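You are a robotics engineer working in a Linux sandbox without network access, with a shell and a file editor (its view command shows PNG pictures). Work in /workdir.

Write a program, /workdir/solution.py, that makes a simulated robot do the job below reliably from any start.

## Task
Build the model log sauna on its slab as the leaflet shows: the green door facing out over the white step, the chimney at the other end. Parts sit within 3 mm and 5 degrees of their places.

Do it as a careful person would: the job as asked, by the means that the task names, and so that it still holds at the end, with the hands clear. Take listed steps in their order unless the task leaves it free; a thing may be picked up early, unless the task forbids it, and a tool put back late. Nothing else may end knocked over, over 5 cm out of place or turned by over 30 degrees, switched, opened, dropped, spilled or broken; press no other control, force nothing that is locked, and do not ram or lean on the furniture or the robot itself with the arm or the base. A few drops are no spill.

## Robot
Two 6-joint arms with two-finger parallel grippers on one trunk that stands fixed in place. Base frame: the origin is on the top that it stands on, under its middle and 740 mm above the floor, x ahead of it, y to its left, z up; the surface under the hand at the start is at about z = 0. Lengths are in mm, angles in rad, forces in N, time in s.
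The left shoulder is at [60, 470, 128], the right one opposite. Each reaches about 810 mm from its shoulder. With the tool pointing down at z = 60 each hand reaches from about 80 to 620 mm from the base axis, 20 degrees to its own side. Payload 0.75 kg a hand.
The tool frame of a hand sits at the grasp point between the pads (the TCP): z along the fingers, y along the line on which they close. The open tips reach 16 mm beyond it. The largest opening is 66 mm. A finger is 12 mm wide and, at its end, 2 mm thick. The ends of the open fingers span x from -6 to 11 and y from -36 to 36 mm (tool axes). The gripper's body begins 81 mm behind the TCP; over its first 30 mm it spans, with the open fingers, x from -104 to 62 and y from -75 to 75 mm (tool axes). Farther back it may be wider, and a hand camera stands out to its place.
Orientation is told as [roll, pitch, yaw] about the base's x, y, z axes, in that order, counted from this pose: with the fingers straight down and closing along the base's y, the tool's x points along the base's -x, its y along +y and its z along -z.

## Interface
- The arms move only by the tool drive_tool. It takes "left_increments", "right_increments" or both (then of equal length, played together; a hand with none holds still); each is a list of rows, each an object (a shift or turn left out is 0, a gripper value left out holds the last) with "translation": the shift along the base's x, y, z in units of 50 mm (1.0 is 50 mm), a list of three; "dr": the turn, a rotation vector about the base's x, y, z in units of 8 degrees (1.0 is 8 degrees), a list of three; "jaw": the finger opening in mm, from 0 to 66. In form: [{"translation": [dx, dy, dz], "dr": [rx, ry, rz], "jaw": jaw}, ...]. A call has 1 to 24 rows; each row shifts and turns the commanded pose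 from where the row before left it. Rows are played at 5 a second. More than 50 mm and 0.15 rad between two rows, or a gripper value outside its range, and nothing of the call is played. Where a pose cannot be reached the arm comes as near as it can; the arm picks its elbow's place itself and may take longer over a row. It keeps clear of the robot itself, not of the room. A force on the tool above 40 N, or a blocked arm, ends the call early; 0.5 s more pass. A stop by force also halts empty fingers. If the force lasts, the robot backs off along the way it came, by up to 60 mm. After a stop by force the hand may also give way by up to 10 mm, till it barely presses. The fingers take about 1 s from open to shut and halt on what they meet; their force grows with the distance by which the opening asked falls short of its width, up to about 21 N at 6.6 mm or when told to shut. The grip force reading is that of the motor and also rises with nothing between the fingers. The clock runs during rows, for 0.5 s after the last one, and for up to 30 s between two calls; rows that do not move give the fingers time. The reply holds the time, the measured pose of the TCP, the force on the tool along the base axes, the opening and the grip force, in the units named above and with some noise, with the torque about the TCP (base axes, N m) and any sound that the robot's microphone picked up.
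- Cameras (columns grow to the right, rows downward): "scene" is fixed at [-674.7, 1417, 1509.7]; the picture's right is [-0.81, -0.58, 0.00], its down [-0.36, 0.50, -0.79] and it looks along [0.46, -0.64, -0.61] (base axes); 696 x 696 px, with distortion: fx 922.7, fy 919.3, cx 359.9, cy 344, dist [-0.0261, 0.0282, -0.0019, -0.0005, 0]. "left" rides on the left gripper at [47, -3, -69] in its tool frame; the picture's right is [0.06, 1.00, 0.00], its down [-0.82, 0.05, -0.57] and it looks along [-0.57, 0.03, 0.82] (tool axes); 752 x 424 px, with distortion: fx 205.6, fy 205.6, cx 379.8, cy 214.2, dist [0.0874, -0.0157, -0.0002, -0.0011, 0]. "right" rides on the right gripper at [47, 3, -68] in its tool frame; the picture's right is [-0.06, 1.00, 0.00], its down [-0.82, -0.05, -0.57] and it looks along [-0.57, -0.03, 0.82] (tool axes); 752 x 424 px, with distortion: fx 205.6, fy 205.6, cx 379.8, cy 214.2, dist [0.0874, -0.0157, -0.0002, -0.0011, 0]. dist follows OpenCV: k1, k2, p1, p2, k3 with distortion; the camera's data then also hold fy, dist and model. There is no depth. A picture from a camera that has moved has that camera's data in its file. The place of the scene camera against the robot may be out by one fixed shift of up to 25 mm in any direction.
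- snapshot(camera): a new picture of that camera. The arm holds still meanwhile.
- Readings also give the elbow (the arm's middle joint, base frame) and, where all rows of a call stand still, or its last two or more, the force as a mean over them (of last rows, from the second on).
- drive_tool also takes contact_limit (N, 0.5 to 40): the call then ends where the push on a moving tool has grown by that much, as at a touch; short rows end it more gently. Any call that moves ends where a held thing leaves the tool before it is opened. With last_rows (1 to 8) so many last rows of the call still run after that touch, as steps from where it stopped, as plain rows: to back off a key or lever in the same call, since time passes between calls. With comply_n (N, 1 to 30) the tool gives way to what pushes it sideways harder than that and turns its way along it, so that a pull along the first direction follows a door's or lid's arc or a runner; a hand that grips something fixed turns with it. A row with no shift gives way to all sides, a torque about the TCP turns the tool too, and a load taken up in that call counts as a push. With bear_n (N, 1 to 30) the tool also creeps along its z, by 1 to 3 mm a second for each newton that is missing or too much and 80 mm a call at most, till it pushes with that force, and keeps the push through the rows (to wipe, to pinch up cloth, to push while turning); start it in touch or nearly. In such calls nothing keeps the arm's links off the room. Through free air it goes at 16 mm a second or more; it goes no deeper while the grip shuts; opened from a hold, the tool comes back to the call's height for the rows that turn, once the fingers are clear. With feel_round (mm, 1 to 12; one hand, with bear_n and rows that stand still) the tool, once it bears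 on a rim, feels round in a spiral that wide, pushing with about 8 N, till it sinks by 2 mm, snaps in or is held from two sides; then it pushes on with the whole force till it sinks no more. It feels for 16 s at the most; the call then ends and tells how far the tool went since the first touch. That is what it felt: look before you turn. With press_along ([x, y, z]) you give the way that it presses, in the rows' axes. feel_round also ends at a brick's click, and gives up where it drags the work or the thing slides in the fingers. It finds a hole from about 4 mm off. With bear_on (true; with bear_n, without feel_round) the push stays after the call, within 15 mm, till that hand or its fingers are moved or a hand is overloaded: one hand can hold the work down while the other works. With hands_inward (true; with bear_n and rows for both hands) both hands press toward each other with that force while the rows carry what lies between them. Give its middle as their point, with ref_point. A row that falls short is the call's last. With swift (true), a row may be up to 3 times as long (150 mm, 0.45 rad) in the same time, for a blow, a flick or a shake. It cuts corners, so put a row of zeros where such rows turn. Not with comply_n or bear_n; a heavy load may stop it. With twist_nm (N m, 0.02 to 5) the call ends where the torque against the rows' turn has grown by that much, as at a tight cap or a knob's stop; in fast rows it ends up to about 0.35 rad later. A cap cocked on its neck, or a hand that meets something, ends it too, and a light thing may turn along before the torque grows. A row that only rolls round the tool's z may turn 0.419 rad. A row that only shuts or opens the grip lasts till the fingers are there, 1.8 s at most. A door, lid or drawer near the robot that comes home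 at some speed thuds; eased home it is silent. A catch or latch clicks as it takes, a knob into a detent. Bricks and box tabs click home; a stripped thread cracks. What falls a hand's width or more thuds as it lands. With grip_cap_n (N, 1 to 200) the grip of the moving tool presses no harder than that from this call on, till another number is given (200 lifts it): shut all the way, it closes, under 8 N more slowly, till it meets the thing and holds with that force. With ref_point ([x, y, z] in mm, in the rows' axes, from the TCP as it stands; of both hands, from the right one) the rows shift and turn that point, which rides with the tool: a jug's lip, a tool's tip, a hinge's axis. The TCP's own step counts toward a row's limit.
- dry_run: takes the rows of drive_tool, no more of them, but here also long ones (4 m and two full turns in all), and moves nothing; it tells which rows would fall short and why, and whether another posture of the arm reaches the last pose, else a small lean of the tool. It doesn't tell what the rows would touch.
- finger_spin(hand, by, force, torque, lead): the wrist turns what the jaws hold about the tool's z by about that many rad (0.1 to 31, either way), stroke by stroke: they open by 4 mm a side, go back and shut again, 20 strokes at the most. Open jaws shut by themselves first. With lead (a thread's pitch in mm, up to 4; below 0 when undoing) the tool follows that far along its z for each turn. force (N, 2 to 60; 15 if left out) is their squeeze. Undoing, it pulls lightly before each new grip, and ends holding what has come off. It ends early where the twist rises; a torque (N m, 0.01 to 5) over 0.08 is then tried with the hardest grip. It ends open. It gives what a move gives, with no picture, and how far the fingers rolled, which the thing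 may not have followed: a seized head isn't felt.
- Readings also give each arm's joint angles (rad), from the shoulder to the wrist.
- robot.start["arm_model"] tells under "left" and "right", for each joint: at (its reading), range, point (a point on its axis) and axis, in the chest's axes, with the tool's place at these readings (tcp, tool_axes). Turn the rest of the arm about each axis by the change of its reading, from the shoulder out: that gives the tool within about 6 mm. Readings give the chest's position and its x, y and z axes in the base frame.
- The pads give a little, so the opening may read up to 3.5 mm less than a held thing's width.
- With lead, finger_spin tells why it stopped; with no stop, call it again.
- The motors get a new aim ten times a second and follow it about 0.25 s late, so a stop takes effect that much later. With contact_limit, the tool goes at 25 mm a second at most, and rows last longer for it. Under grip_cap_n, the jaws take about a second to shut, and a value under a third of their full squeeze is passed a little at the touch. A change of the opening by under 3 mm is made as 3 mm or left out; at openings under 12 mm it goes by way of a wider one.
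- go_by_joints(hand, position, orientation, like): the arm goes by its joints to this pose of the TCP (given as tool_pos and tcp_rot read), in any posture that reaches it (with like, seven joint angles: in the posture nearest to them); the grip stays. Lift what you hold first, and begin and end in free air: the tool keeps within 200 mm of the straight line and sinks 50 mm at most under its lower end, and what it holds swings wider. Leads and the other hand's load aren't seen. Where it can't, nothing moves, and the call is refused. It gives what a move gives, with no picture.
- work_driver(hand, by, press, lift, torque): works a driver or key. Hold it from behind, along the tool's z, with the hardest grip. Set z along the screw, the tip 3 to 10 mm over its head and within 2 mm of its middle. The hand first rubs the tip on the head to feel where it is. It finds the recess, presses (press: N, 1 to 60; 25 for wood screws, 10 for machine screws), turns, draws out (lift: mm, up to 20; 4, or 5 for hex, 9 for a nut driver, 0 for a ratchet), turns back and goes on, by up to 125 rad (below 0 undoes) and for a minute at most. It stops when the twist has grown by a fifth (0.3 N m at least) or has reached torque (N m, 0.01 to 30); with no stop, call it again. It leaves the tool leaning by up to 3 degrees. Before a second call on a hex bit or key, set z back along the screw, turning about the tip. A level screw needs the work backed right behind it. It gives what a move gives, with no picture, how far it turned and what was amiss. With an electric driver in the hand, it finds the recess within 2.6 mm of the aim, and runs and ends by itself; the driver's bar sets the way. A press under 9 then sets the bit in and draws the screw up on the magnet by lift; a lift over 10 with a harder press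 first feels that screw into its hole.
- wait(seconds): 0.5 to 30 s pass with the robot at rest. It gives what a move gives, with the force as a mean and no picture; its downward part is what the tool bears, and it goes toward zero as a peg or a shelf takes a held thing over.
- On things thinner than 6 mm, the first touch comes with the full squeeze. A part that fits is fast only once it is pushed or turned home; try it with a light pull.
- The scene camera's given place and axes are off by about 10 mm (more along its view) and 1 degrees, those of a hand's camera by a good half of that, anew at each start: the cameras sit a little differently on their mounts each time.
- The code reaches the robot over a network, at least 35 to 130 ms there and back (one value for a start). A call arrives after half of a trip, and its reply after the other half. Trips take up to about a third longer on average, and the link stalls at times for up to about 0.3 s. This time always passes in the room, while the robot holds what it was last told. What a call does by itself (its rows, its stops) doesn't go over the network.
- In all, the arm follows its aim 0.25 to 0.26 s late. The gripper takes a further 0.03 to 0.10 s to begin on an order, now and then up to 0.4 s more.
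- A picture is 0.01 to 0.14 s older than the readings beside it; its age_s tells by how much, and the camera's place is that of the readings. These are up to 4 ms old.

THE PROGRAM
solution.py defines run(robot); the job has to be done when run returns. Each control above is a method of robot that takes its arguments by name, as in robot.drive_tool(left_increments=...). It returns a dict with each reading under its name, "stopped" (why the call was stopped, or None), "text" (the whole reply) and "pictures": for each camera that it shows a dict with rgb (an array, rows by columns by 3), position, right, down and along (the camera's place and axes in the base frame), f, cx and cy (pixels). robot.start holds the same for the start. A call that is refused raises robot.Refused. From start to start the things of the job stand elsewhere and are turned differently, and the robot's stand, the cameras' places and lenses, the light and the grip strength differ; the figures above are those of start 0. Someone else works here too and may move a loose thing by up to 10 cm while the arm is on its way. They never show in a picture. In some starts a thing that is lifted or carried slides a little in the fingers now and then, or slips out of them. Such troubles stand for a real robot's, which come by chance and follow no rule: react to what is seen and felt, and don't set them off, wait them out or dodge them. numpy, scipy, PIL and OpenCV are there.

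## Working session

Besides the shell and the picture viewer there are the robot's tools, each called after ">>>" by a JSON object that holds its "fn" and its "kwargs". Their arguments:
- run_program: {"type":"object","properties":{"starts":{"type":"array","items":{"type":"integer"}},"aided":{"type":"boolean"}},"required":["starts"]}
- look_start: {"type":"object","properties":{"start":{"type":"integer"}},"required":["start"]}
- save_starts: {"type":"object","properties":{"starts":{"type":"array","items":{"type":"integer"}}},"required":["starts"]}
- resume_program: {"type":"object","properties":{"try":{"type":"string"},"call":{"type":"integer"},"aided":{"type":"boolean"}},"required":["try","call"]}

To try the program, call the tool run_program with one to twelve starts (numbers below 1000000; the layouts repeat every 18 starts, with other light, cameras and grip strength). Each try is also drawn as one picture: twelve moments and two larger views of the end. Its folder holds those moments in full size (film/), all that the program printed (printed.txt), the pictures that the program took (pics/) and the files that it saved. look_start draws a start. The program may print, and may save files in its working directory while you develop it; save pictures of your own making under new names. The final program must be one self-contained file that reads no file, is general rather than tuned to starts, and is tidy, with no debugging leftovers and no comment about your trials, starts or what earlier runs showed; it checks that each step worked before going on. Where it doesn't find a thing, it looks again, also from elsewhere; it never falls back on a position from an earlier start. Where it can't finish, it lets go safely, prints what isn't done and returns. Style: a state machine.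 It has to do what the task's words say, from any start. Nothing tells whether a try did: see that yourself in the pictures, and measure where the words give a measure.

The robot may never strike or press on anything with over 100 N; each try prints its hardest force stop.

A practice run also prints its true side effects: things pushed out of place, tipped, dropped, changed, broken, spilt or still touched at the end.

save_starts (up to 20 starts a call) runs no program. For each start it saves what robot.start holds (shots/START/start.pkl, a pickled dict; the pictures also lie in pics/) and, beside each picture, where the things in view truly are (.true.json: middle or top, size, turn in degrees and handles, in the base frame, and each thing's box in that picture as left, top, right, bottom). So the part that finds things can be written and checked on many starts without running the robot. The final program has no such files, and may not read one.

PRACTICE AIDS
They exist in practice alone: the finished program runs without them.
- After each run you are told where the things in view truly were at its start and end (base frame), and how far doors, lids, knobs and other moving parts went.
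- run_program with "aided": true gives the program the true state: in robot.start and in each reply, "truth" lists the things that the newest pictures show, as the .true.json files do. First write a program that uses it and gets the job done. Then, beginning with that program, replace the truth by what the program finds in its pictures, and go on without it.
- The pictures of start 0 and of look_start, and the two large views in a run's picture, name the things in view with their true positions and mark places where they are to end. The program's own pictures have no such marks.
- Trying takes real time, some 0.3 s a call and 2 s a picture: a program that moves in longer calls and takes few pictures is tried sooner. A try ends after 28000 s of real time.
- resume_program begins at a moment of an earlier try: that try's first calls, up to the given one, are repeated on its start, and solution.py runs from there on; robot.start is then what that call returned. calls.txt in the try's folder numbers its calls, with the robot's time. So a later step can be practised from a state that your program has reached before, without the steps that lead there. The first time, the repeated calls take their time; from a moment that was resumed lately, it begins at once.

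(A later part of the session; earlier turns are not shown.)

```bash
cd /workdir; cat src/a_head.py src/b_shapes.py src/c_edges.py src/d_kin.py src/e_arm.py
```

```text
"""Builds the model log sauna with two arms, guided by their hand cameras."""
import itertools
from collections import namedtuple

import cv2
import numpy as np
from scipy.ndimage import distance_transform_edt, map_coordinates, maximum_filter1d
from scipy.optimize import least_squares
from scipy.spatial import ConvexHull
from scipy.spatial.transform import Rotation


# ---------------------------------------------------------------- poses

def pose(at=(0, 0, 0), turn=(0, 0, 0)):
    """4 x 4 pose from a position and a rotation vector or matrix."""
    T = np.eye(4)
    T[:3, :3] = turn if np.ndim(turn) == 2 else cv2.Rodrigues(np.array(turn, float))[0]
    T[:3, 3] = at
    return T


def flat(x, y, z, yaw):
    return pose((x, y, z), (0, 0, yaw))


def inv(T):
    return pose(-T[:3, :3].T @ T[:3, 3], T[:3, :3].T)


def apply(T, points):
    return np.asarray(points, float) @ T[:3, :3].T + T[:3, 3]


def rotvec(R):
    return Rotation.from_matrix(R[:3, :3]).as_rotvec()


def nudge(step):
    """Pose of a small step (shift, rotation vector)."""
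    return pose(step[:3], step[3:])


def step_of(T):
    return np.r_[T[:3, 3], rotvec(T)]


def adjoint(T):
    """Carries a small step from T's own frame into its parent's."""
    R = T[:3, :3]
    return np.block([[R, np.cross(T[:3, 3], R.T).T], [np.zeros((3, 3)), R]])


def yaw_of(T):
    return np.arctan2(T[1, 0], T[0, 0])


def wrap(angle, period=2 * np.pi):
    return (angle + period / 2) % period - period / 2


def unit(v):
    return v / np.maximum(np.linalg.norm(v, axis=-1, keepdims=True), 1e-12)


# ---------------------------------------------------------------- the kit's shapes (mm)

TABLE, WOOD, PALE, SLATE, WHITE, GREEN, SHINGLE, BRICK, STONE, SOOT, FINGER = range(11)

DIM = dict(half_w=10., half_h=11.7, web=6., round=6.3, notch=10.55, chamfer=1.5, short=55., long=70.,
           slab_x=89.6, slab_y=114.5, slab_t=17.9, house_y=8., step_x=24.9, step_y0=-108., step_y1=-84.5, step_h=7.,
           door_x=17., door_y0=-12.5, door_y1=-4.5, door_z=11.3,
           g_eave=18., g_top=55.7, g_slot=8.3, g_floor=43.5, b_w=7., b_h=8.6, b_web=3.6, b_round=5.5,
           r_x=92.3, r_y=104.9, r_slope=0.54, r_t=4.2, r_board=5.9, r_top=68.3, r_board_y=104.9, s_y=52., s_out=12.8, s_in=10.9,
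           s_top=67.5, s_floor=57., c_body=10., c_cap=12., c_cap_t=3.6, c_flue=6., c_h=46.,
           l_lean=170., l_top=295., l_half=210.)


class Shape:
    """A solid made of convex pieces, each given as (material, corner points)."""

    def __init__(self, pieces):
        self.planes, self.materials, ends, normals, owners = [], [], [], [], []
        count = 0
        for index, (material, points) in enumerate(pieces):
            hull = ConvexHull(np.array(points, float))
            self.planes.append(np.unique(hull.equations.round(6), axis=0))
            self.materials.append(material)
            for face, corners in enumerate(hull.simplices):
                for k, other in enumerate(hull.neighbors[face]):
                    pair = hull.equations[[face, other], :3]
                    if other > face and pair[0] @ pair[1] < 0.9999:
                        ends.append(np.delete(corners, k) + count)
                        normals.append(pair)
                        owners.append(index)
            count += len(points)
        self.points = np.vstack([points for _, points in pieces]).astype(float)
        self.ends, self.normals, self.owners = np.array(ends), np.array(normals), np.array(owners)
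        self.sharp = (self.normals[:, 0] * self.normals[:, 1]).sum(1) < 0.65
        self.low, self.high = self.points.min(0), self.points.max(0)
        self.middle = (self.low + self.high) / 2
        wires = [np.linspace(a, b, int(np.linalg.norm(b - a) / 10) + 2) for a, b in self.points[self.ends]]
        self.wires = np.unique(np.vstack(wires).round(), axis=0)

    def depth(self, points):
        """How far points lie inside the solid; below zero, about how far outside."""
        return -np.min([(points @ planes[:, :3].T + planes[:, 3]).max(-1) for planes in self.planes], axis=0)

    def cast(self, origin, rays):
        """Distance, material and surface normal of each ray's first hit."""
        depth, material, normal = np.full(len(rays), np.inf), np.zeros(len(rays), int), np.zeros((len(rays), 3))
        with np.errstate(divide='ignore', invalid='ignore'):
            a, b = (self.low - origin) / rays, (self.high - origin) / rays
            near = np.flatnonzero(np.minimum(a, b).max(1).clip(0) <= np.maximum(a, b).min(1))
            for planes, made_of in zip(self.planes, self.materials) if len(near) else ():
                slope = rays[near] @ planes[:, :3].T
                reach = -(planes[:, :3] @ origin + planes[:, 3]) / slope
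                entries = np.where(slope < 0, reach, -np.inf)
                enter = entries.max(1)
                hit = (enter > 0) & (enter < np.where(slope >= 0, reach, np.inf).min(1)) & (enter < depth[near])
                depth[near[hit]], material[near[hit]] = enter[hit], made_of
                normal[near[hit]] = planes[entries[hit].argmax(1), :3]
        return depth, material, normal


def box(xs, ys, zs):
    return list(itertools.product(xs, ys, zs))


def log_pieces(material, notch_at, half_w, half_h, web, radius, d, floor=-np.inf):
    """A log along x about its own middle, notched from above and below near both ends."""
    arc = np.radians([0, 30, 60, 90])
    section = [(sy * (half_w - radius + radius * np.cos(a)), max(sz * (half_h - radius + radius * np.sin(a)), floor))
               for sy in (-1, 1) for sz in (-1, 1) for a in arc]
    lip = half_h - d['chamfer']

    def end(x, inward):
        return ([(x, y, np.clip(z, -lip, lip)) for y, z in section]
                + [(x + inward * d['chamfer'], y, z) for y, z in section])

    inner, outer = notch_at - d['notch'], notch_at + d['notch']
    pieces = [end(-inner, 1) + end(inner, -1)]
    for s in (-1, 1):
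        pieces.append(end(s * outer, s) + [(s * (notch_at + 25), y, z) for y, z in section])
        pieces.append(box((s * inner, s * outer), (-half_w, half_w), (max(-web, floor), web)))
    return [(material, points) for points in pieces]


def kit(d):
    """The shapes by name. Logs have their origin on their axis, all else under its middle."""
    def log(notch_at, **more):
        return log_pieces(WOOD, notch_at, d['half_w'], d['half_h'], d['web'], d['round'], d, **more)

    def prism(outline, half):
        return [(x, y, z) for x, z in outline for y in (-half, half)]

    slab = [(SLATE, box((-d['slab_x'], d['slab_x']), (-d['slab_y'], d['slab_y']), (0, d['slab_t']))),
            (WHITE, box((-d['step_x'], d['step_x']), (d['step_y0'], d['step_y1']), (d['slab_t'], d['slab_t'] + d['step_h'])))]
    for s in (-1, 1):
        slab += [(m, np.array(p) + (0, d['house_y'] + s * d['long'], 18)) for m, p in log(d['short'], floor=-1)]
    door = [(GREEN, box((-d['door_x'], d['door_x']), (d['door_y0'], d['door_y1']), (-d['door_z'], d['door_z'])))]
    foot, inner, outer = d['half_h'] - d['web'], d['short'] - d['notch'], d['short'] + d['notch']
    gable = [prism([(-inner, 0), (inner, 0), (inner, foot), (-inner, foot)], 10),
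             prism([(-d['g_slot'], foot), (d['g_slot'], foot), (d['g_slot'], d['g_floor']), (-d['g_slot'], d['g_floor'])], 10)]
    roof = [(SHINGLE, box((-d['r_board'], d['r_board']), ys, (d['r_x'] * d['r_slope'], d['r_top'])))
            for ys in ((-d['r_board_y'], d['s_y'] - d['s_out']), (d['s_y'] + d['s_out'], d['r_board_y']))]
    for s in (-1, 1):
        gable.append(prism([(s * outer, 0), (s * 80, 0), (s * 80, foot), (s * outer, foot)], 10))
        gable.append(prism([(s * d['g_slot'], foot), (s * 80, foot), (s * 80, d['g_eave']), (s * d['g_slot'], d['g_top'])], 10))
        peak, tilt = (d['r_x'] - d['r_t'] * d['r_slope']) * d['r_slope'], d['r_t'] * d['r_slope']
        roof.append((SHINGLE, prism([(0, peak), (0, peak + d['r_t'] + tilt * d['r_slope']), (s * d['r_x'], d['r_t']), (s * (d['r_x'] - tilt), 0)], d['r_y'])))
        wall, around = (s * d['s_in'], s * d['s_out']), (-d['s_out'], d['s_out'])
        for material, heights in ((SOOT, (48, d['s_top'] - 0.1)), (STONE, (d['s_top'] - 0.1, d['s_top']))):
            roof += [(material, np.array(box(*sides, heights)) + (0, d['s_y'], 0)) for sides in ((wall, around), (around, wall))]
    roof.append((SOOT, np.array(box(*[(-d['s_in'], d['s_in'])] * 2, (48, d['s_floor']))) + (0, d['s_y'], 0)))
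    body, cap, flue = [(-d[k], d[k]) for k in ('c_body', 'c_cap', 'c_flue')]
    chimney = [(BRICK, box(body, body, (0, d['c_h'] - d['c_cap_t']))), (STONE, box(cap, cap, (d['c_h'] - d['c_cap_t'], d['c_h']))),
               (SOOT, box(flue, flue, (d['c_h'], d['c_h'] + 0.1)))]
    top = (d['l_lean'], d['l_top'])
    leaflet = [(WHITE, prism([(0, 0), (2, 0), top, (top[0] + 2, top[1])], d['l_half'])),
               (WHITE, box((1, 190), (-d['l_half'], d['l_half']), (0, 2)))]
    return dict(slab=slab, long=log(d['long']), short=log(d['short']), door=log(d['short']) + door,
                gable=[(WOOD, p) for p in gable], roof=roof, chimney=chimney, leaflet=leaflet,
                beam=log_pieces(PALE, d['long'], d['b_w'], d['b_h'], d['b_web'], d['b_round'], d))


KIT = dict(long=6, door=2, short=2, gable=2, beam=1, roof=1, chimney=1)
MARKS = dict(slab=WHITE, door=GREEN, roof=STONE, chimney=SOOT)      # what tells front from back, or top from bottom
SHAPES = {name: Shape(pieces) for name, pieces in kit(DIM).items()}


def finger(s):
    """All of a finger that can block the hand camera's view, in the tool's frame with the jaws shut."""
    tip = [(x, s * y, 15.7) for x in (-2, 8) for y in (0, 1.5)]
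    return Shape([(FINGER, tip + [(-26, s * 6, -50), (-26, s * 31, -50), (22, s * 31, -50), (22, s * 6, -50)]),
                  (FINGER, box((-40, 30), (s * 5.5, s * 120), (-47, -100)))])


FINGERS = [finger(-1), finger(1)]
FINGER_RIM = np.array([(-14.41, 3.35, -20), (-1.93, 0, 15.73), (8.04, 0, 15.73), (8.04, 1.38, 15.73), (15.26, 16.69, -20)])
# ---------------------------------------------------------------- outlines in pictures

# Each material's brightness, red-to-green and green-to-blue ratio, as logarithms.
COLOURS = np.array([(4.85, .18, .29), (4.4, .38, .33), (5.2, .12, .25), (4.4, -.06, -.14), (5.4, 0, -.02),
                    (4.4, -.55, .3), (4.65, 0, -.02), (4.1, .6, .15), (5.1, 0, 0), (4.1, 0, 0), (3.4, .03, .05)])
TO_COLOUR = np.array([(1 / 3, 1 / 3, 1 / 3), (1, -1, 0), (0, 1, -1)])
SHADING = np.diag([.6, .04, .06]) ** 2 + np.outer([0, .045, .075], [0, .045, .075])
BLACK_LEVEL = 12.


class Lens:
    def __init__(self, picture):
        self.focal, self.centre = np.array([picture['f'], picture['fy']]), np.array([picture['cx'], picture['cy']])
        self.dist, self.size = np.array(picture['dist'], float), np.array(picture['rgb'].shape[1::-1])
        matrix = np.array([[self.focal[0], 0, self.centre[0]], [0, self.focal[1], self.centre[1]], [0, 0, 1]])
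        grid = np.stack(np.meshgrid(*[np.arange(1.5, n, 4) for n in self.size]), -1)
        until = (cv2.TERM_CRITERIA_COUNT, 50, 0)
        plane = cv2.undistortPointsIter(grid.reshape(-1, 1, 2), matrix, self.dist, None, None, until).reshape(grid.shape)
        self.rays = np.dstack([plane, np.ones(grid.shape[:2])])
        self.widest = (plane ** 2).sum(-1).max()

    def project(self, points):
        """Pixels of points in the camera's frame; far off the picture for those it cannot see."""
        x, y = np.moveaxis(points[..., :2] / np.maximum(points[..., 2:], 1e-6), -1, 0)
        k1, k2, p1, p2, k3 = self.dist
        r2 = x * x + y * y
        gain = 1 + r2 * (k1 + r2 * (k2 + r2 * k3))
        bent = np.stack([x * gain + 2 * p1 * x * y + p2 * (r2 + 2 * x * x), y * gain + p1 * (r2 + 2 * y * y) + 2 * p2 * x * y], -1)
        return np.where((r2 < self.widest)[..., None], bent * self.focal + self.centre, -1e4)


def sample(image, pixels, border=0):
    """The image's values at any pixels, and the border value outside it."""
    listed = pixels.reshape(-1, 2).astype(np.float32)
    padded = np.resize(listed, (len(listed) // 512 + 1, 512, 2))
    values = cv2.remap(image, padded, None, cv2.INTER_LINEAR, borderValue=(border,) * 4)
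    return values.reshape(-1, *image.shape[2:])[:len(listed)].reshape(pixels.shape[:-1] + image.shape[2:])


def cast(scene, rays):
    """First hit of each ray among the (shape, pose in the camera's frame) of a scene."""
    depth, material = np.full(len(rays), np.inf), np.full(len(rays), TABLE)
    normal, index = np.zeros((len(rays), 3)), np.full(len(rays), -1)
    for k, (shape, T) in enumerate(scene):
        d, m, n = shape.cast(inv(T)[:3, 3], rays @ T[:3, :3])
        hit = d < depth
        depth[hit], material[hit], normal[hit], index[hit] = d[hit], m[hit], n[hit] @ T[:3, :3].T, k
    return depth, material, normal, index


class Outline:
    """Points on the visible edges of some members of a scene, and the materials on both sides."""

    def __init__(self, lens, clear, scene, members, spacing=5.):
        columns = []
        for k in members:
            shape, T = scene[k]
            a, b = shape.points[shape.ends.T]
            facing = np.einsum('efk,ek->ef', shape.normals, inv(T)[:3, 3] - a) > 0
            edges = np.flatnonzero((facing[:, 0] != facing[:, 1]) | (facing[:, 0] & shape.sharp))
            length = np.linalg.norm(b - a, axis=1)[edges]
            counts = np.where(length > 2.4, np.ceil(length / 1.2), 0).astype(int)
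            edge = np.repeat(edges, counts)
            share = np.concatenate([np.zeros(0)] + [(np.arange(n) + 0.5) / n for n in counts])
            local = a[edge] + share[:, None] * (b - a)[edge]
            columns.append((np.full(len(edge), k), edge, share, local, apply(T, local), unit(b - a)[edge] @ T[:3, :3].T))
        self.member, self.edge, self.share, self.local, self.point, self.along = map(np.concatenate, zip(*columns))
        self.pixel = lens.project(self.point)
        self.tangent = (lens.project(self.point + 0.05 * self.along) - self.pixel) / 0.05
        stride = 1.2 * np.linalg.norm(self.tangent, axis=1)
        seen = (self.pixel > 0).all(1) & (self.pixel < lens.size - 1).all(1) & (stride > 0.15) & (stride < 100)
        travelled = np.cumsum(np.where(seen, stride, 0)) // spacing
        self.keep(seen & (np.diff(travelled, prepend=-1) > 0))
        self.keep(sample(clear, self.pixel) > 0.99)
        self.tangent = unit(self.tangent)
        self.normal = self.tangent[:, ::-1] * (1, -1)
        across = unit(np.cross(self.point, self.along))
        rate = ((lens.project(self.point + 0.05 * across) - self.pixel) * self.normal).sum(1) / 0.05
        rate = np.where(abs(rate) > 1e-3, rate, 1e-3)[:, None]
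        self.across, self.sight = across / rate, across * rate
        sides = [cast(scene, self.point + s * 0.04 * self.across) for s in (-1, 1)]
        depth, self.material, normal, index = (np.stack(pair, 1) for pair in zip(*sides))
        distance = np.linalg.norm(self.point, axis=1)
        behind = (depth.clip(0, 9) - 1) * distance[:, None]
        near = np.minimum(behind[:, 0], behind[:, 1])
        self.step = abs(behind[:, 0] - behind[:, 1]) > 3
        differ = self.step | (self.material[:, 0] != self.material[:, 1]) | ((normal[:, 0] * normal[:, 1]).sum(1) < 0.65)
        own = ((index == self.member[:, None]) & (behind < 9)).any(1)
        self.keep((near > -1.5) & own & differ)

    def keep(self, chosen):
        vars(self).update({name: column[chosen] for name, column in vars(self).items()})

    def responses(self, image, clear, reach):
        """Colours and edge strength along each point's normal, in steps of one pixel."""
        offsets = np.arange(-reach - 3, reach + 4)
        line = self.pixel[:, None] + offsets[:, None] * self.normal[:, None]
        profile = sum(sample(image, line + t * self.tangent[:, None], 100) for t in (-1.5, 0, 1.5)) / 3
        slope = profile[:, 2:] - profile[:, :-2]
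        level = (profile[:, 2:] + profile[:, :-2]) / 2
        change = COLOURS[self.material[:, 1]] - COLOURS[self.material[:, 0]]
        same = self.material[:, 0] == self.material[:, 1]
        change[same] = (0.4, 0, 0)
        axis = change @ np.linalg.inv(SHADING)
        axis = (axis / (axis * change).sum(1, keepdims=True)) @ TO_COLOUR
        strength = np.einsum('nkc,nc->nk', slope / level, axis)
        strength[same] = abs(strength[same])
        free = sample(clear, line) > 0.99
        return slope, level, axis, same, np.where(free[:, 2:] & free[:, :-2], strength, 0)

    def match(self, image, clear, reach):
        """Finds each point's edge within its reach (pixels): sets its miss, its weight and its plane of sight."""
        reach = np.broadcast_to(reach, len(self.point))[:, None]
        widest = int(np.ceil(reach.max(initial=1)))
        slope, level, axis, same, strength = self.responses(image, clear, widest)
        offsets, rows = np.arange(-widest, widest + 1), np.arange(len(strength))
        inner = strength[:, 2:-2]
        peaks = inner.clip(0, 1) * (inner >= strength[:, 1:-3]) * (inner >= strength[:, 3:-1]) * (abs(offsets) <= reach + 0.5)
        best = (peaks * np.exp(-0.5 * (offsets / (0.8 * reach)) ** 2)).argmax(1)
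        window = slope[rows[:, None], best[:, None] + np.arange(5)] / level[rows, best + 2][:, None]
        fine = np.einsum('nkc,nc->nk', window, axis)
        fine *= np.sign(fine[:, 2:3])
        top = fine[:, 1:4].argmax(1) + 1
        left, middle, right = (fine[rows, top + k] for k in (-1, 0, 1))
        vertex = (0.5 * (left - right) / np.minimum(left - 2 * middle + right, -1e-6)).clip(-0.7, 0.7)
        self.offset = offsets[best] + top - 2 + vertex
        self.worth = np.where(same, 0.3, 1)
        self.weight = ((peaks[rows, best] - 0.1) / 0.2).clip(0, 1) * self.worth
        sight = unit(np.cross(self.point + self.offset[:, None] * self.across, self.along))
        self.sight = sight / (sight * self.across).sum(1, keepdims=True)
        self.miss = (self.sight * self.point).sum(1)

    def slopes(self):
        """How each point's miss changes as its thing steps along and about the camera's axes."""
        return np.c_[self.sight, np.cross(self.point, self.sight)]


# ---------------------------------------------------------------- arm kinematics

JOINTS = [0, 1, 3, 4, 5, 6]
DOWN = np.diag([-1., 1., -1., 1.])


class Chain:
    """Kinematics of one arm, taken from the robot's own description of it."""

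    def __init__(self, start, side):
        model = start['arm_model'][side]
        chest = pose(start['chest position'])
        axes, points = unit(np.array(model['axis'])[JOINTS]), apply(chest, np.array(model['point'])[JOINTS])
        self.limits = np.array(model['range'])[JOINTS]
        T, zero_axes, zero_points = np.eye(4), [], []
        for axis, point, angle in zip(axes, points, np.array(model['at'])[JOINTS]):
            zero_axes.append(T[:3, :3] @ axis)
            zero_points.append(apply(T, point))
            T = T @ pose(point) @ pose(turn=-angle * axis) @ pose(-point)
        self.sign = np.round(np.sum(zero_axes, axis=1))
        self.shoulder = zero_points[1].round()
        self.upper = (zero_points[2] - self.shoulder) * (1, 0, 1)
        self.fore = np.linalg.norm(zero_points[4] - zero_points[2])
        self.hand = np.linalg.norm(apply(chest, model['tcp']) - points[4])

    def frames(self, q):
        """The frame of each joint and, last, of the tool."""
        T, frames = np.eye(4), []
        offsets = [self.shoulder, (0, 0, 0), self.upper, (0, 0, self.fore), (0, 0, 0), (0, 0, 0)]
        for offset, axis, angle in zip(offsets, np.eye(3)[[2, 1, 1, 2, 1, 2]], q * self.sign):
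            T = T @ pose(offset, axis * angle)
            frames.append(T)
        return frames + [T @ pose((0, 0, self.hand))]

    def tool(self, q):
        return self.frames(q)[-1]

    def jacobian(self, q):
        """The tool's step, in its own frame, for a turn of each joint."""
        *joints, tool = self.frames(q)
        return np.array([adjoint(inv(tool) @ T)[:, 3 + k] * s for T, k, s in zip(joints, (2, 1, 1, 2, 1, 2), self.sign)]).T

    def slack(self, T):
        """How far the wrist could still be stretched out at this tool pose."""
        return np.linalg.norm(self.upper) + self.fore - np.linalg.norm(T[:3, 3] - self.hand * T[:3, 2] - self.shoulder)

    def solve(self, T):
        """Joint angles, elbow up, that reach the pose or come nearest to it."""
        wrist = T[:3, 3] - self.hand * T[:3, 2] - self.shoulder
        upper, far = np.linalg.norm(self.upper), np.linalg.norm(wrist)
        heading, lean = np.arctan2(wrist[1], wrist[0]), np.arctan2(np.hypot(*wrist[:2]), wrist[2])
        first = lean - np.arccos(np.clip((far ** 2 + upper ** 2 - self.fore ** 2) / (2 * far * upper), -1, 1))
        second = lean + np.arccos(np.clip((far ** 2 - upper ** 2 + self.fore ** 2) / (2 * far * self.fore), -1, 1))
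        M = (pose(turn=(0, 0, heading)) @ pose(turn=(0, second, 0)))[:3, :3].T @ T[:3, :3]
        shoulder = first - np.arctan2(self.upper[0], self.upper[2])
        return self.sign * [heading, shoulder, second - shoulder, np.arctan2(M[1, 2], M[0, 2]),
                            np.arccos(np.clip(M[2, 2], -1, 1)), np.arctan2(M[2, 1], -M[2, 0])]


def read_tool(reply, side):
    return pose(reply[side + '_tool_pos'], Rotation.from_euler('xyz', reply[side + '_tcp_rot']).as_matrix()) @ DOWN


# ---------------------------------------------------------------- moving an arm

PLAY = np.array([4.5, 12, 6, 1.5, 1.5, 4]) / 1000      # how far each joint trails its command, rad
SCATTER = np.array([.7, 2, 3, 2.5, 2.5, 3]) / 1000     # how exactly it makes a small step, rad
SLIP = np.array([1.4, 2.5, 3.5, 4, 4, 4]) / 1000     # a joint that has moved this far is sliding, rad
SAG = 9.                                               # how far the tool hangs below its command, mm
OPEN = 66.


class Stopped(Exception):
    """A move ended early: the tool met something or lost what it held."""


def between(A, B, share):
    """The pose that lies this share of the straight way from A to B."""
    turn = pose(turn=share * rotvec(B @ inv(A)))[:3, :3]
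    return pose(A[:3, 3] + share * (B[:3, 3] - A[:3, 3]), turn @ A[:3, :3])


def gap(A, B):
    """Shift and turn from A to B along the world's axes."""
    return np.r_[B[:3, 3] - A[:3, 3], rotvec(B @ inv(A))]


def raised(T, height):
    return pose((0, 0, height)) @ T


class Arm:
    """One arm. Poses are true poses in the world; the errors of its readings are learnt from pictures."""

    def __init__(self, robot, side):
        self.robot, self.side, self.sign = robot, side, 1 if side == 'left' else -1
        self.chain = Chain(robot.start, side)
        self.aim = read_tool(robot.start, side)
        self.errors, self.lead = np.zeros(23), np.zeros(6)
        self.take(robot.start)

    def take(self, reply):
        self.q = self.chain.solve(read_tool(reply, self.side))
        self.width = reply[self.side + '_gripper_width']

    def ends(self):
        """The errors at the shoulder and at the tool."""
        shoulder = pose(self.chain.shoulder)
        return shoulder @ nudge(np.r_[self.errors[6:11], 0]) @ inv(shoulder), nudge(self.errors[11:17] + self.errors[17:])

    def tool(self, q=None):
        base, tip = self.ends()
        return base @ self.chain.tool((self.q if q is None else q) + self.errors[:6]) @ tip

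    def sensitivity(self, q):
        """The tool's step, in its own frame, for a change of each error."""
        at_shoulder = adjoint(inv(self.tool(q)) @ pose(self.chain.shoulder))[:, :5]
        return np.hstack([self.chain.jacobian(q + self.errors[:6]), at_shoulder, np.eye(6), np.eye(6)])

    def joints(self, T):
        base, tip = self.ends()
        return self.chain.solve(inv(base) @ T @ inv(tip)) - self.errors[:6]

    def slack(self, T):
        """Reach to spare at this pose, both for the true arm and for its command."""
        base, tip = self.ends()
        return min(self.chain.slack(inv(base) @ T @ inv(tip)), self.chain.slack(self.chain.tool(self.joints(T))))

    def drive(self, aims, jaw=None, still=0, **options):
        """Plays commanded poses, cut into rows that the robot accepts."""
        rows, q, aimed = [], self.q, self.chain.solve(self.aim)
        for A, B in zip([self.aim] + aims, aims):
            step = gap(A, B)
            count = int(max(np.linalg.norm(step[:3]) / 45, np.linalg.norm(step[3:]) / 0.14)) + 1
            rows += [dict(translation=(step[:3] / 50 / count).tolist(), dr=(step[3:] / np.radians(8) / count).tolist())] * count
        rows += [dict(translation=[0, 0, 0])] * still
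        if jaw is not None:
            rows[0] = dict(rows[0], jaw=float(jaw))
        self.aim = aims[-1] if aims else self.aim
        for first in range(0, len(rows), 24):
            reply = self.robot.drive_tool(**{self.side + '_increments': rows[first:first + 24]}, **options)
            self.take(reply)
            if reply['stopped']:
                self.aim, self.lead = read_tool(reply, self.side), np.zeros(6)
                raise Stopped(reply['stopped'])
        moved = self.q - q
        self.lead = self.lead + self.chain.solve(self.aim) - aimed - moved
        sliding = np.where(abs(moved) > 0.02, 1, np.sign(moved) == np.sign(self.lead)) * abs(moved) > SLIP
        self.lead = np.where(sliding, np.sign(moved) * PLAY, self.lead)

    def travel(self, poses, **options):
        """A long, quick move; it ends within about a centimetre."""
        self.drive([raised(self.chain.tool(self.joints(T)), SAG) for T in poses], **options)
        self.lead = self.lead / 2

    def aims_for(self, steps):
        """Commands for these joint steps from here; each begins by taking up the joints' play."""
        heading = np.sign(steps[-1])
        onward = heading * np.maximum(PLAY - heading * self.lead, np.where(abs(steps[-1]) < SLIP, SLIP / 2, 0))
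        way = np.where(heading != 0, onward, self.lead.clip(-0.6 * PLAY, 0.6 * PLAY) - self.lead)
        return [self.chain.tool(self.chain.solve(self.aim) + way + step) for step in steps]

    def glide(self, T, stride=12., **options):
        """A short, straight move; it ends within a few millimetres."""
        here = self.tool()
        count = int(np.linalg.norm(gap(here, T)[:3]) / stride) + 1
        self.drive(self.aims_for([self.joints(between(here, T, (k + 1) / count)) - self.q for k in range(count)]), **options)

    def settle(self, T, within, point=(0, 0, 0), tries=12):
        """Brings a point of the tool to its place in T, within (x, y, z, roll, pitch, yaw); tells whether it got there."""
        for _ in range(tries):
            here = self.tool() @ pose(point)
            miss = gap(here, T @ pose(point)) / within
            if abs(miss).max() < 1:
                return True
            J = adjoint(pose(turn=here[:3, :3]) @ pose(-np.array(point))) @ self.chain.jacobian(self.q) / np.c_[within]
            self.drive(self.aims_for([self.best_step(J, miss)]))
        return False

    def best_step(self, J, miss):
        """Of the steps that would end within bounds, the one likely to leave the least miss; joints that are not needed stay still."""
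        choices = []
        for used in list(itertools.product((False, True), repeat=6))[1:]:
            step, used = np.zeros(6), np.array(used)
            step[used] = np.linalg.lstsq(J[:, used], miss, rcond=None)[0]
            scatter = used * (SCATTER + 0.1 * (PLAY - np.sign(step) * self.lead).clip(0) + 0.03 * abs(step))
            left = J @ step - miss
            choices.append((abs(left).max() > 0.85, (left ** 2).sum() + ((J * scatter) ** 2).sum(), step.tolist()))
        return np.array(min(choices)[2])

    def above(self, T, height):
        """The pose from which the shoulder alone lowers the tool by this height into T."""
        return self.tool(self.joints(T) - self.dip(T, height))

    def dip(self, T, height):
        return np.eye(6)[1] * height / np.hypot(*(T[:2, 3] - self.chain.shoulder[:2]))

    def lower(self, height):
        """Lowers the tool by the shoulder alone, so that the other joints stay where friction holds them."""
        count, sag = int(abs(height) / 4) + 1, self.chain.solve(self.aim) - self.q - self.lead
        self.drive(self.aims_for([self.dip(self.tool(), height * (k + 1) / count) for k in range(count)]))
        self.lead = self.chain.solve(self.aim) - self.q - sag

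    def jaws(self, width):
        self.drive([], jaw=width, still=2)
```

```bash
cd /workdir; cat src/f_world.py src/g_find.py
```

```text
# ---------------------------------------------------------------- what is known of the world

def spread(shift, lift, tilt, turn):
    """Standard deviations of a pose, from mm (level, up) and degrees (tilt, turn)."""
    return np.r_[shift, shift, lift, np.radians([tilt, tilt, turn])]


ARM_SPREAD = np.r_[np.radians([1.2, .6, .8, 2.5, 2.5, 2.5]), 6, 6, 2, np.radians([.3, .3]), spread(1, 1.2, .25, .1)]
VIEW_SPREAD = spread(.6, .6, .2, .15)
MOUNT_SPREAD = np.r_[3.5, 3.5, 7, .007, .007, .007]
FITS = 0.46                                            # the least share of a thing's edges that must be found


class Camera:
    """A hand camera. Its true place on the gripper is found from the fingers' outline."""

    def __init__(self, robot, arm):
        picture = robot.start['pictures'][arm.side]
        U, _, V = np.linalg.svd(np.c_[picture['right'], picture['down'], picture['along']])
        self.robot, self.arm, self.lens, self.masks = robot, arm, Lens(picture), {}
        self.mount = inv(read_tool(robot.start, arm.side)) @ pose(picture['position'], U @ V)

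    def calibrate(self, views):
        """Takes views at one opening: only the fingers are dark in nearly all of them."""
        red = np.percentile([view.rgb[..., 0] for view in views], 80, axis=0).astype(np.float32)
        red = cv2.resize(red, None, fx=3, fy=3, interpolation=cv2.INTER_CUBIC)
        dark = red < np.percentile(red, [15, 70]).mean() + 4
        distance = (distance_transform_edt(~dark) - distance_transform_edt(dark)) / 3
        rim = np.vstack([np.linspace(*FINGER_RIM[edge], count + 2)[1:-1] for edge, count in (([1, 0], 12), ([1, 2], 5), ([3, 4], 12))])
        rim = np.vstack([(rim + (0, views[0].width / 2, 0)) * (1, s, 1) for s in (-1, 1)])

        def misses(step):
            pixels = self.lens.project(apply(inv(self.mount @ nudge(step * MOUNT_SPREAD)), rim))
            return np.r_[map_coordinates(distance, 3 * pixels.T[::-1] + 1, order=1, mode='nearest'), step]

        guesses = [np.r_[shift, 0, 0, 0] for shift in itertools.product(np.arange(-3.5, 3.6, 0.7), repeat=3)]
        best = least_squares(misses, min(guesses, key=lambda step: abs(misses(step)).clip(0, 8).sum()), loss='soft_l1')
        self.mount, self.masks = self.mount @ nudge(best.x * MOUNT_SPREAD), {}

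    def clear(self, width):
        """1 where the fingers leave the view free."""
        width = 2 * int(width / 2)
        if width not in self.masks:
            fingers = [(shape, inv(self.mount) @ pose((0, s * width / 2, 0))) for shape, s in zip(FINGERS, (-1, 1))]
            free = np.isinf(cast(fingers, self.lens.rays.reshape(-1, 3))[0]).reshape(self.lens.rays.shape[:2])
            free = cv2.resize(free.astype(np.float32), tuple(self.lens.size)) > 0.5
            self.masks[width] = cv2.erode(free.astype(np.float32), np.ones((5, 5)))
        return self.masks[width]

    def sight(self, tool, width, points):
        """How well points show from this tool pose, leaving other things aside: 1 for all of them from 100 mm."""
        points = apply(inv(tool @ self.mount), points)
        return (sample(self.clear(width), self.lens.project(points)) * 100 / np.linalg.norm(points, axis=1)).mean()

    def shoot(self):
        self.arm.take(self.robot.wait(seconds=0.5))
        return View(self, self.robot.snapshot(camera=self.arm.side)['pictures'][self.arm.side]['rgb'])


class View:
    """A picture with the state of the arm that took it."""

    def __init__(self, camera, rgb):
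        self.camera, self.arm, self.lens = camera, camera.arm, camera.lens
        self.rgb, self.q, self.width = rgb, camera.arm.q, camera.arm.width

    def image(self):
        return self.rgb.astype(np.float32) + BLACK_LEVEL

    def clear(self):
        return self.camera.clear(self.width)

    def pose(self):
        return self.arm.tool(self.q) @ self.camera.mount

    def sight(self, points):
        return self.camera.sight(self.arm.tool(self.q), self.width, points)


class Body:
    """A thing. Its pose is kept against its parent: the table (None), the slab or an arm."""

    def __init__(self, kind):
        self.parent = self.local = self.goal = None
        self.become(kind)

    def become(self, kind):
        self.kind, self.shape = kind, SHAPES[kind]
        return self

    def pose(self):
        if isinstance(self.parent, Arm):
            return self.parent.tool() @ self.local
        return self.parent.pose() @ self.local if self.parent else self.local


class Tally:
    """Edge points found and expected: those that fix a thing along x, along y and in turn, those of its mark, and all."""

    def __init__(self, sums):
        shares = sums[:, 0] / (sums[:, 1] + 1e-9)
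        self.sums, self.score, self.mark, self.seen = sums, (shares[:3].min() + shares[4]) / 2, shares[3], sums[4, 1]


class World:
    """The poses of all things and the errors of both arms, with their joint covariance."""

    def __init__(self, arms):
        self.arms = arms
        self.slab, self.leaflet, self.probe = Body('slab'), Body('leaflet'), Body('long')
        self.parts = [Body(kind) for kind, count in KIT.items() for _ in range(count)]
        owners = arms + [self.slab, self.leaflet, self.probe] + self.parts
        ends = np.cumsum([0] + [len(owner.errors) if owner in arms else 6 for owner in owners])
        self.rows = {owner: np.arange(a, b) for owner, a, b in zip(owners, ends, ends[1:])}
        self.cov = np.zeros((ends[-1], ends[-1]))
        for arm in arms:
            self.doubt(self.rows[arm][:-6], ARM_SPREAD)

    def known(self):
        return [body for body in [self.slab, self.leaflet, self.probe] + self.parts if body.local is not None]

    def doubt(self, rows, deviations):
        self.cov[rows], self.cov[:, rows] = 0, 0
        self.cov[rows, rows] = deviations ** 2

    def put(self, body, local, deviations, parent=None):
        body.parent, body.local = parent, local
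        self.doubt(self.rows[body], deviations)

    def loosen(self, body, deviations):
        """Allows for a move of the thing, by so much along and about its parent's axes."""
        J = adjoint(inv(body.local)) * deviations
        self.cov[np.ix_(self.rows[body], self.rows[body])] += J @ J.T

    def deviations(self, body):
        return np.sqrt(self.cov[self.rows[body], self.rows[body]])

    def state(self):
        return [arm.errors for arm in self.arms], [(body, body.local) for body in self.known()], self.cov.copy()

    def restore(self, state, step=None):
        """Goes back to a state, and on from there by a step."""
        step = np.zeros(len(self.cov)) if step is None else step
        for arm, errors in zip(self.arms, state[0]):
            arm.errors = errors + step[self.rows[arm]]
        for body, local in state[1]:
            body.local = local @ nudge(step[self.rows[body]])
        self.cov = state[2].copy()

    def trace(self, view, members):
        """The members' outline in a view, and the function that gives its slopes against the whole state."""
        eye = inv(view.pose())
        bodies = self.known()
        poses = [eye @ body.pose() for body in bodies]
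        outline = Outline(view.lens, view.clear(), [(body.shape, T) for body, T in zip(bodies, poses)], [bodies.index(m) for m in members])
        outline.body = np.array(bodies, object)[outline.member]
        by_arm = adjoint(inv(view.camera.mount)) @ view.arm.sensitivity(view.q)

        def slopes():
            J, in_camera = np.zeros((len(outline.point), len(self.cov))), outline.slopes()
            for body in members:
                own = np.flatnonzero(outline.body == body)
                J[np.ix_(own, self.rows[body])] = in_camera[own] @ adjoint(eye @ body.pose())
                if body.parent is self.slab:
                    J[np.ix_(own, self.rows[self.slab])] = in_camera[own] @ adjoint(eye @ self.slab.pose())
                if body.parent is not view.arm:
                    J[np.ix_(own, self.rows[view.arm])] = -in_camera[own] @ by_arm
            return J
        return outline, slopes

    def fit(self, view, members, widest=30.):
        """Updates all that is known from the members' edges in a view. Gives a tally for each of them."""
        view.arm.errors = np.r_[view.arm.errors[:-6], np.zeros(6)]
        self.doubt(self.rows[view.arm][-6:], VIEW_SPREAD)
        before, image, step = self.state(), view.image(), np.zeros(len(self.cov))
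        share, rounds_left = 1., 2
        while rounds_left:
            outline, slopes = self.trace(view, members)
            J = slopes()
            reach = (share * np.minimum(2.5 * np.sqrt(((J @ self.cov) * J).sum(1).clip(0)), widest)).clip(2.5)
            outline.match(image, view.clear(), reach)
            J, scale = slopes(), np.maximum(0.7, reach / 3)
            weight = outline.weight / (scale ** 2 + outline.miss ** 2) / 6
            H = J.T @ (J * weight[:, None])
            after = np.linalg.solve(np.eye(len(H)) + self.cov @ H, self.cov)
            step = after @ (H @ step - J.T @ (weight * outline.miss))
            self.restore(before, step)
            share, rounds_left = share * 0.65, rounds_left - (reach.max(initial=0) < 3)
        self.cov = (after + after.T) / 2
        self.outline = outline
        counts = np.c_[outline.weight * (abs(outline.miss) < 2), outline.worth]
        tallies = {}
        for body in members:
            own, marked = outline.body == body, (outline.material == MARKS.get(body.kind)).any(1)
            tallies[body] = Tally(np.c_[J[:, self.rows[body][[0, 1, 5]]] ** 2, own & marked, own].T @ counts)
        return tallies

    def check(self, view, members, needed=FITS, widest=30.):
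        """Like fit, but learns nothing from members that do not fit; they are left out and returned."""
        state, strays = self.state(), []
        while members:
            tallies = self.fit(view, members, widest)
            worst = min(members, key=lambda body: tallies[body].score if tallies[body].seen > 15 else 1)
            if tallies[worst].seen <= 15 or tallies[worst].score >= needed:
                break
            self.restore(state)
            strays.append(worst)
            members = [body for body in members if body is not worst]
        return strays
# ---------------------------------------------------------------- finding things

CELL = 2.5
GRID = np.stack(np.meshgrid(np.arange(-60, 800, CELL), np.arange(-760, 760, CELL), indexing='ij'), -1)
ROBOT_FEET = [((x, s * 470), radius, height) for s in (-1, 1) for x, radius, height in ((60, 108, 25), (-50, 70, 70), (60, 60, 170))]
ROBOT_FEET.append(((0, 0), 55, 400))

# For each tint: the height at which it is sought, and the kinds that show it, with the turns (degrees) that look alike.
TINTS = dict(grey=(12, dict(leaflet=[0], slab=[0, 90, 180, 270], roof=[0, 90, 180, 270])),
             brick=(18, dict(chimney=[0, 30, 60])),
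             wood=(12, dict(door=[0, 180], gable=[0], long=[0], short=[0])),
             pale=(12, dict(beam=[0])))
GUESSED = dict(leaflet=(15, .1, .2, 3), slab=(12, .1, .05, 3), roof=(8, .1, .2, 3), chimney=(5, .1, .2, 12))


def on_table(points):
    inside = (points[..., 0] > -50) & (points[..., 0] < 750) & (abs(points[..., 1]) < 720)
    for middle, radius, _ in ROBOT_FEET:
        inside &= np.linalg.norm(points[..., :2] - middle, axis=-1) > radius
    return inside


def ramp(value, low, high):
    return ((value - low) / (high - low)).clip(0, 1)


def tinted(view, tint, scene):
    """How much each pixel shows a tint, judged against the table's colour; and which pixels the scene leaves unexplained."""
    eye, rays, size = view.pose(), view.lens.rays, tuple(view.lens.size)
    free = np.isinf(cast([(shape, inv(eye) @ T) for shape, T in scene], rays.reshape(-1, 3))[0]).reshape(rays.shape[:2])
    free = cv2.resize(free.astype(np.float32), size) * view.clear() > 0.9
    rays = rays @ eye[:3, :3].T
    table = on_table(eye[:3, 3] - rays * eye[2, 3] / np.minimum(rays[..., 2:], -1e-3)) & free[1::4, 1::4]
    if table.sum() < 200:
        return np.zeros(free.shape + (2,), np.float32)
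    colour = np.log(cv2.GaussianBlur(view.image(), (0, 0), 0.8)) @ TO_COLOUR.T.astype(np.float32)
    light, red, yellow = np.moveaxis(colour - np.median(colour[1::4, 1::4][table], 0), -1, 0)
    red = red - 0.55 * yellow
    if tint == 'pale':
        value = ramp(light - cv2.GaussianBlur(light, (0, 0), 10), 0, 0.15) * ramp(abs(red), 0.1, 0.05) * ramp(yellow, -0.25, -0.18)
    else:
        value = dict(grey=ramp(yellow, -0.1, -0.2), brick=ramp(red, 0.24, 0.36),
                     wood=np.maximum(ramp(red, 0.04, 0.1), ramp(red, -0.1, -0.2)))[tint]
    return np.dstack([value * free, free]).astype(np.float32)


def tint_map(views, tint, height, scene):
    """A top view of a tint in a level plane; steep and near views count most."""
    plane, total = np.dstack([GRID, np.full(GRID.shape[:2], height)]), np.zeros(GRID.shape[:2] + (2,))
    for view in views:
        eye = view.pose()
        points = apply(inv(eye), plane)
        weight = (300 * (eye[2, 3] - height) / (points ** 2).sum(-1)) ** 4
        total += sample(tinted(view, tint, scene), view.lens.project(points)) * weight[..., None]
    return (total[..., 0] + 4e-4) / (total[..., 1] + 1e-3) * on_table(GRID)


def stencil(shape, rest, yaw):
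    """Weights that give 1 on a map that shows just the shape's footprint, and 0 on an even one."""
    corners = apply(rest, shape.points)
    low, high = corners[:, :2].min(0), corners[:, :2].max(0)
    apart = np.maximum(7, 0.05 * (high - low))
    count = int(np.linalg.norm(np.maximum(-low, high) + apart + 5) / CELL)
    cells = np.stack(np.meshgrid(*[np.arange(-count, count + 1) * CELL] * 2, indexing='ij'), -1) @ flat(0, 0, 0, yaw)[:2, :2]
    beyond = np.maximum(low - cells, cells - high)
    inside = ramp(beyond.max(-1), 0, -CELL)
    rims = [ramp(abs(beyond[..., k] - apart[k]), 5, 2.5) * (beyond[..., 1 - k] < 0) for k in (0, 1)]
    return (inside / inside.sum() - sum(rim / rim.sum() for rim in rims) / 2).astype(np.float32)


def peaks(image, shape, rest, count):
    """The best matches of a shape on a map, as (response, pose)."""
    yaws = np.radians(np.arange(-90, 90, 5))
    responses = np.array([cv2.filter2D(image.astype(np.float32), -1, stencil(shape, rest, yaw), borderType=cv2.BORDER_CONSTANT)
                          for yaw in yaws])
    best, found = responses.max(0), []
    for _ in range(count):
        cell = np.unravel_index(best.argmax(), best.shape)
        found.append((best[cell], flat(*GRID[cell], 0, yaws[responses[:, cell[0], cell[1]].argmax()])))
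        offset = (GRID - GRID[cell]) @ found[-1][1][:2, :2]
        best[(abs(offset) < np.maximum(0.4 * np.ptp(apply(rest, shape.points)[:, :2], axis=0), 20)).all(-1)] = 0
    return found


def try_pose(world, views, body, T):
    """Puts a thing at a guessed pose and fits it to the views that show it best."""
    world.put(body, T, spread(*GUESSED.get(body.kind, (4, .1, .2, 2.5))))
    best = sorted(views, key=lambda view: -view.sight(apply(T, body.shape.wires)))[:3]
    return Tally(sum(world.fit(view, [body])[body].sums for view in best))


def resting(shape, turn):
    """The pose in which a shape, turned so, rests on the table with its middle over the origin."""
    corners = apply(pose(turn=turn), shape.points)
    return pose(-np.r_[(corners[:, :2].min(0) + corners[:, :2].max(0)) / 2, corners[:, 2].min()], turn)


def clash(shape, T, body):
    """Whether a shape at this pose would share its place with a thing."""
    D = inv(body.pose()) @ T
    return max(body.shape.depth(apply(D, shape.middle)), shape.depth(apply(inv(D), body.shape.middle))) > -2


def find(world, views, missing, needed=FITS):
    """Seeks the missing things in what the known things leave unexplained of the views, and enters those it finds."""
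    for tint, (height, kinds) in TINTS.items():
        wanted = [body for body in missing if body.kind in kinds]
        if not wanted:
            continue
        image = tint_map(views, tint, height, [(body.shape, body.pose()) for body in world.known()])
        guesses, state = [], world.state()
        for kind in {body.kind for body in wanted} | ({'door'} & set(kinds)):
            probe = world.probe.become(kind)
            rest = resting(probe.shape, (0, 0, 0))
            for response, T in peaks(image, probe.shape, rest, len(wanted) + 2):
                for turn in np.radians(kinds[kind]) if response > 0.25 else ():
                    tally = try_pose(world, views, probe, T @ flat(0, 0, 0, turn) @ rest)
                    if tally.score > needed:
                        guesses.append((2 * tally.score + response + (tally.mark - 0.5) * (kind in MARKS), kind, probe.local))
                    probe.local = None
                    world.restore(state)
        for _, kind, T in sorted(guesses, key=lambda guess: -guess[0]):
            body = next((body for body in wanted if body.kind == kind and body.local is None), None)
            if body and not any(clash(body.shape, T, other) for other in world.known()):
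                try_pose(world, views, body, T)
```

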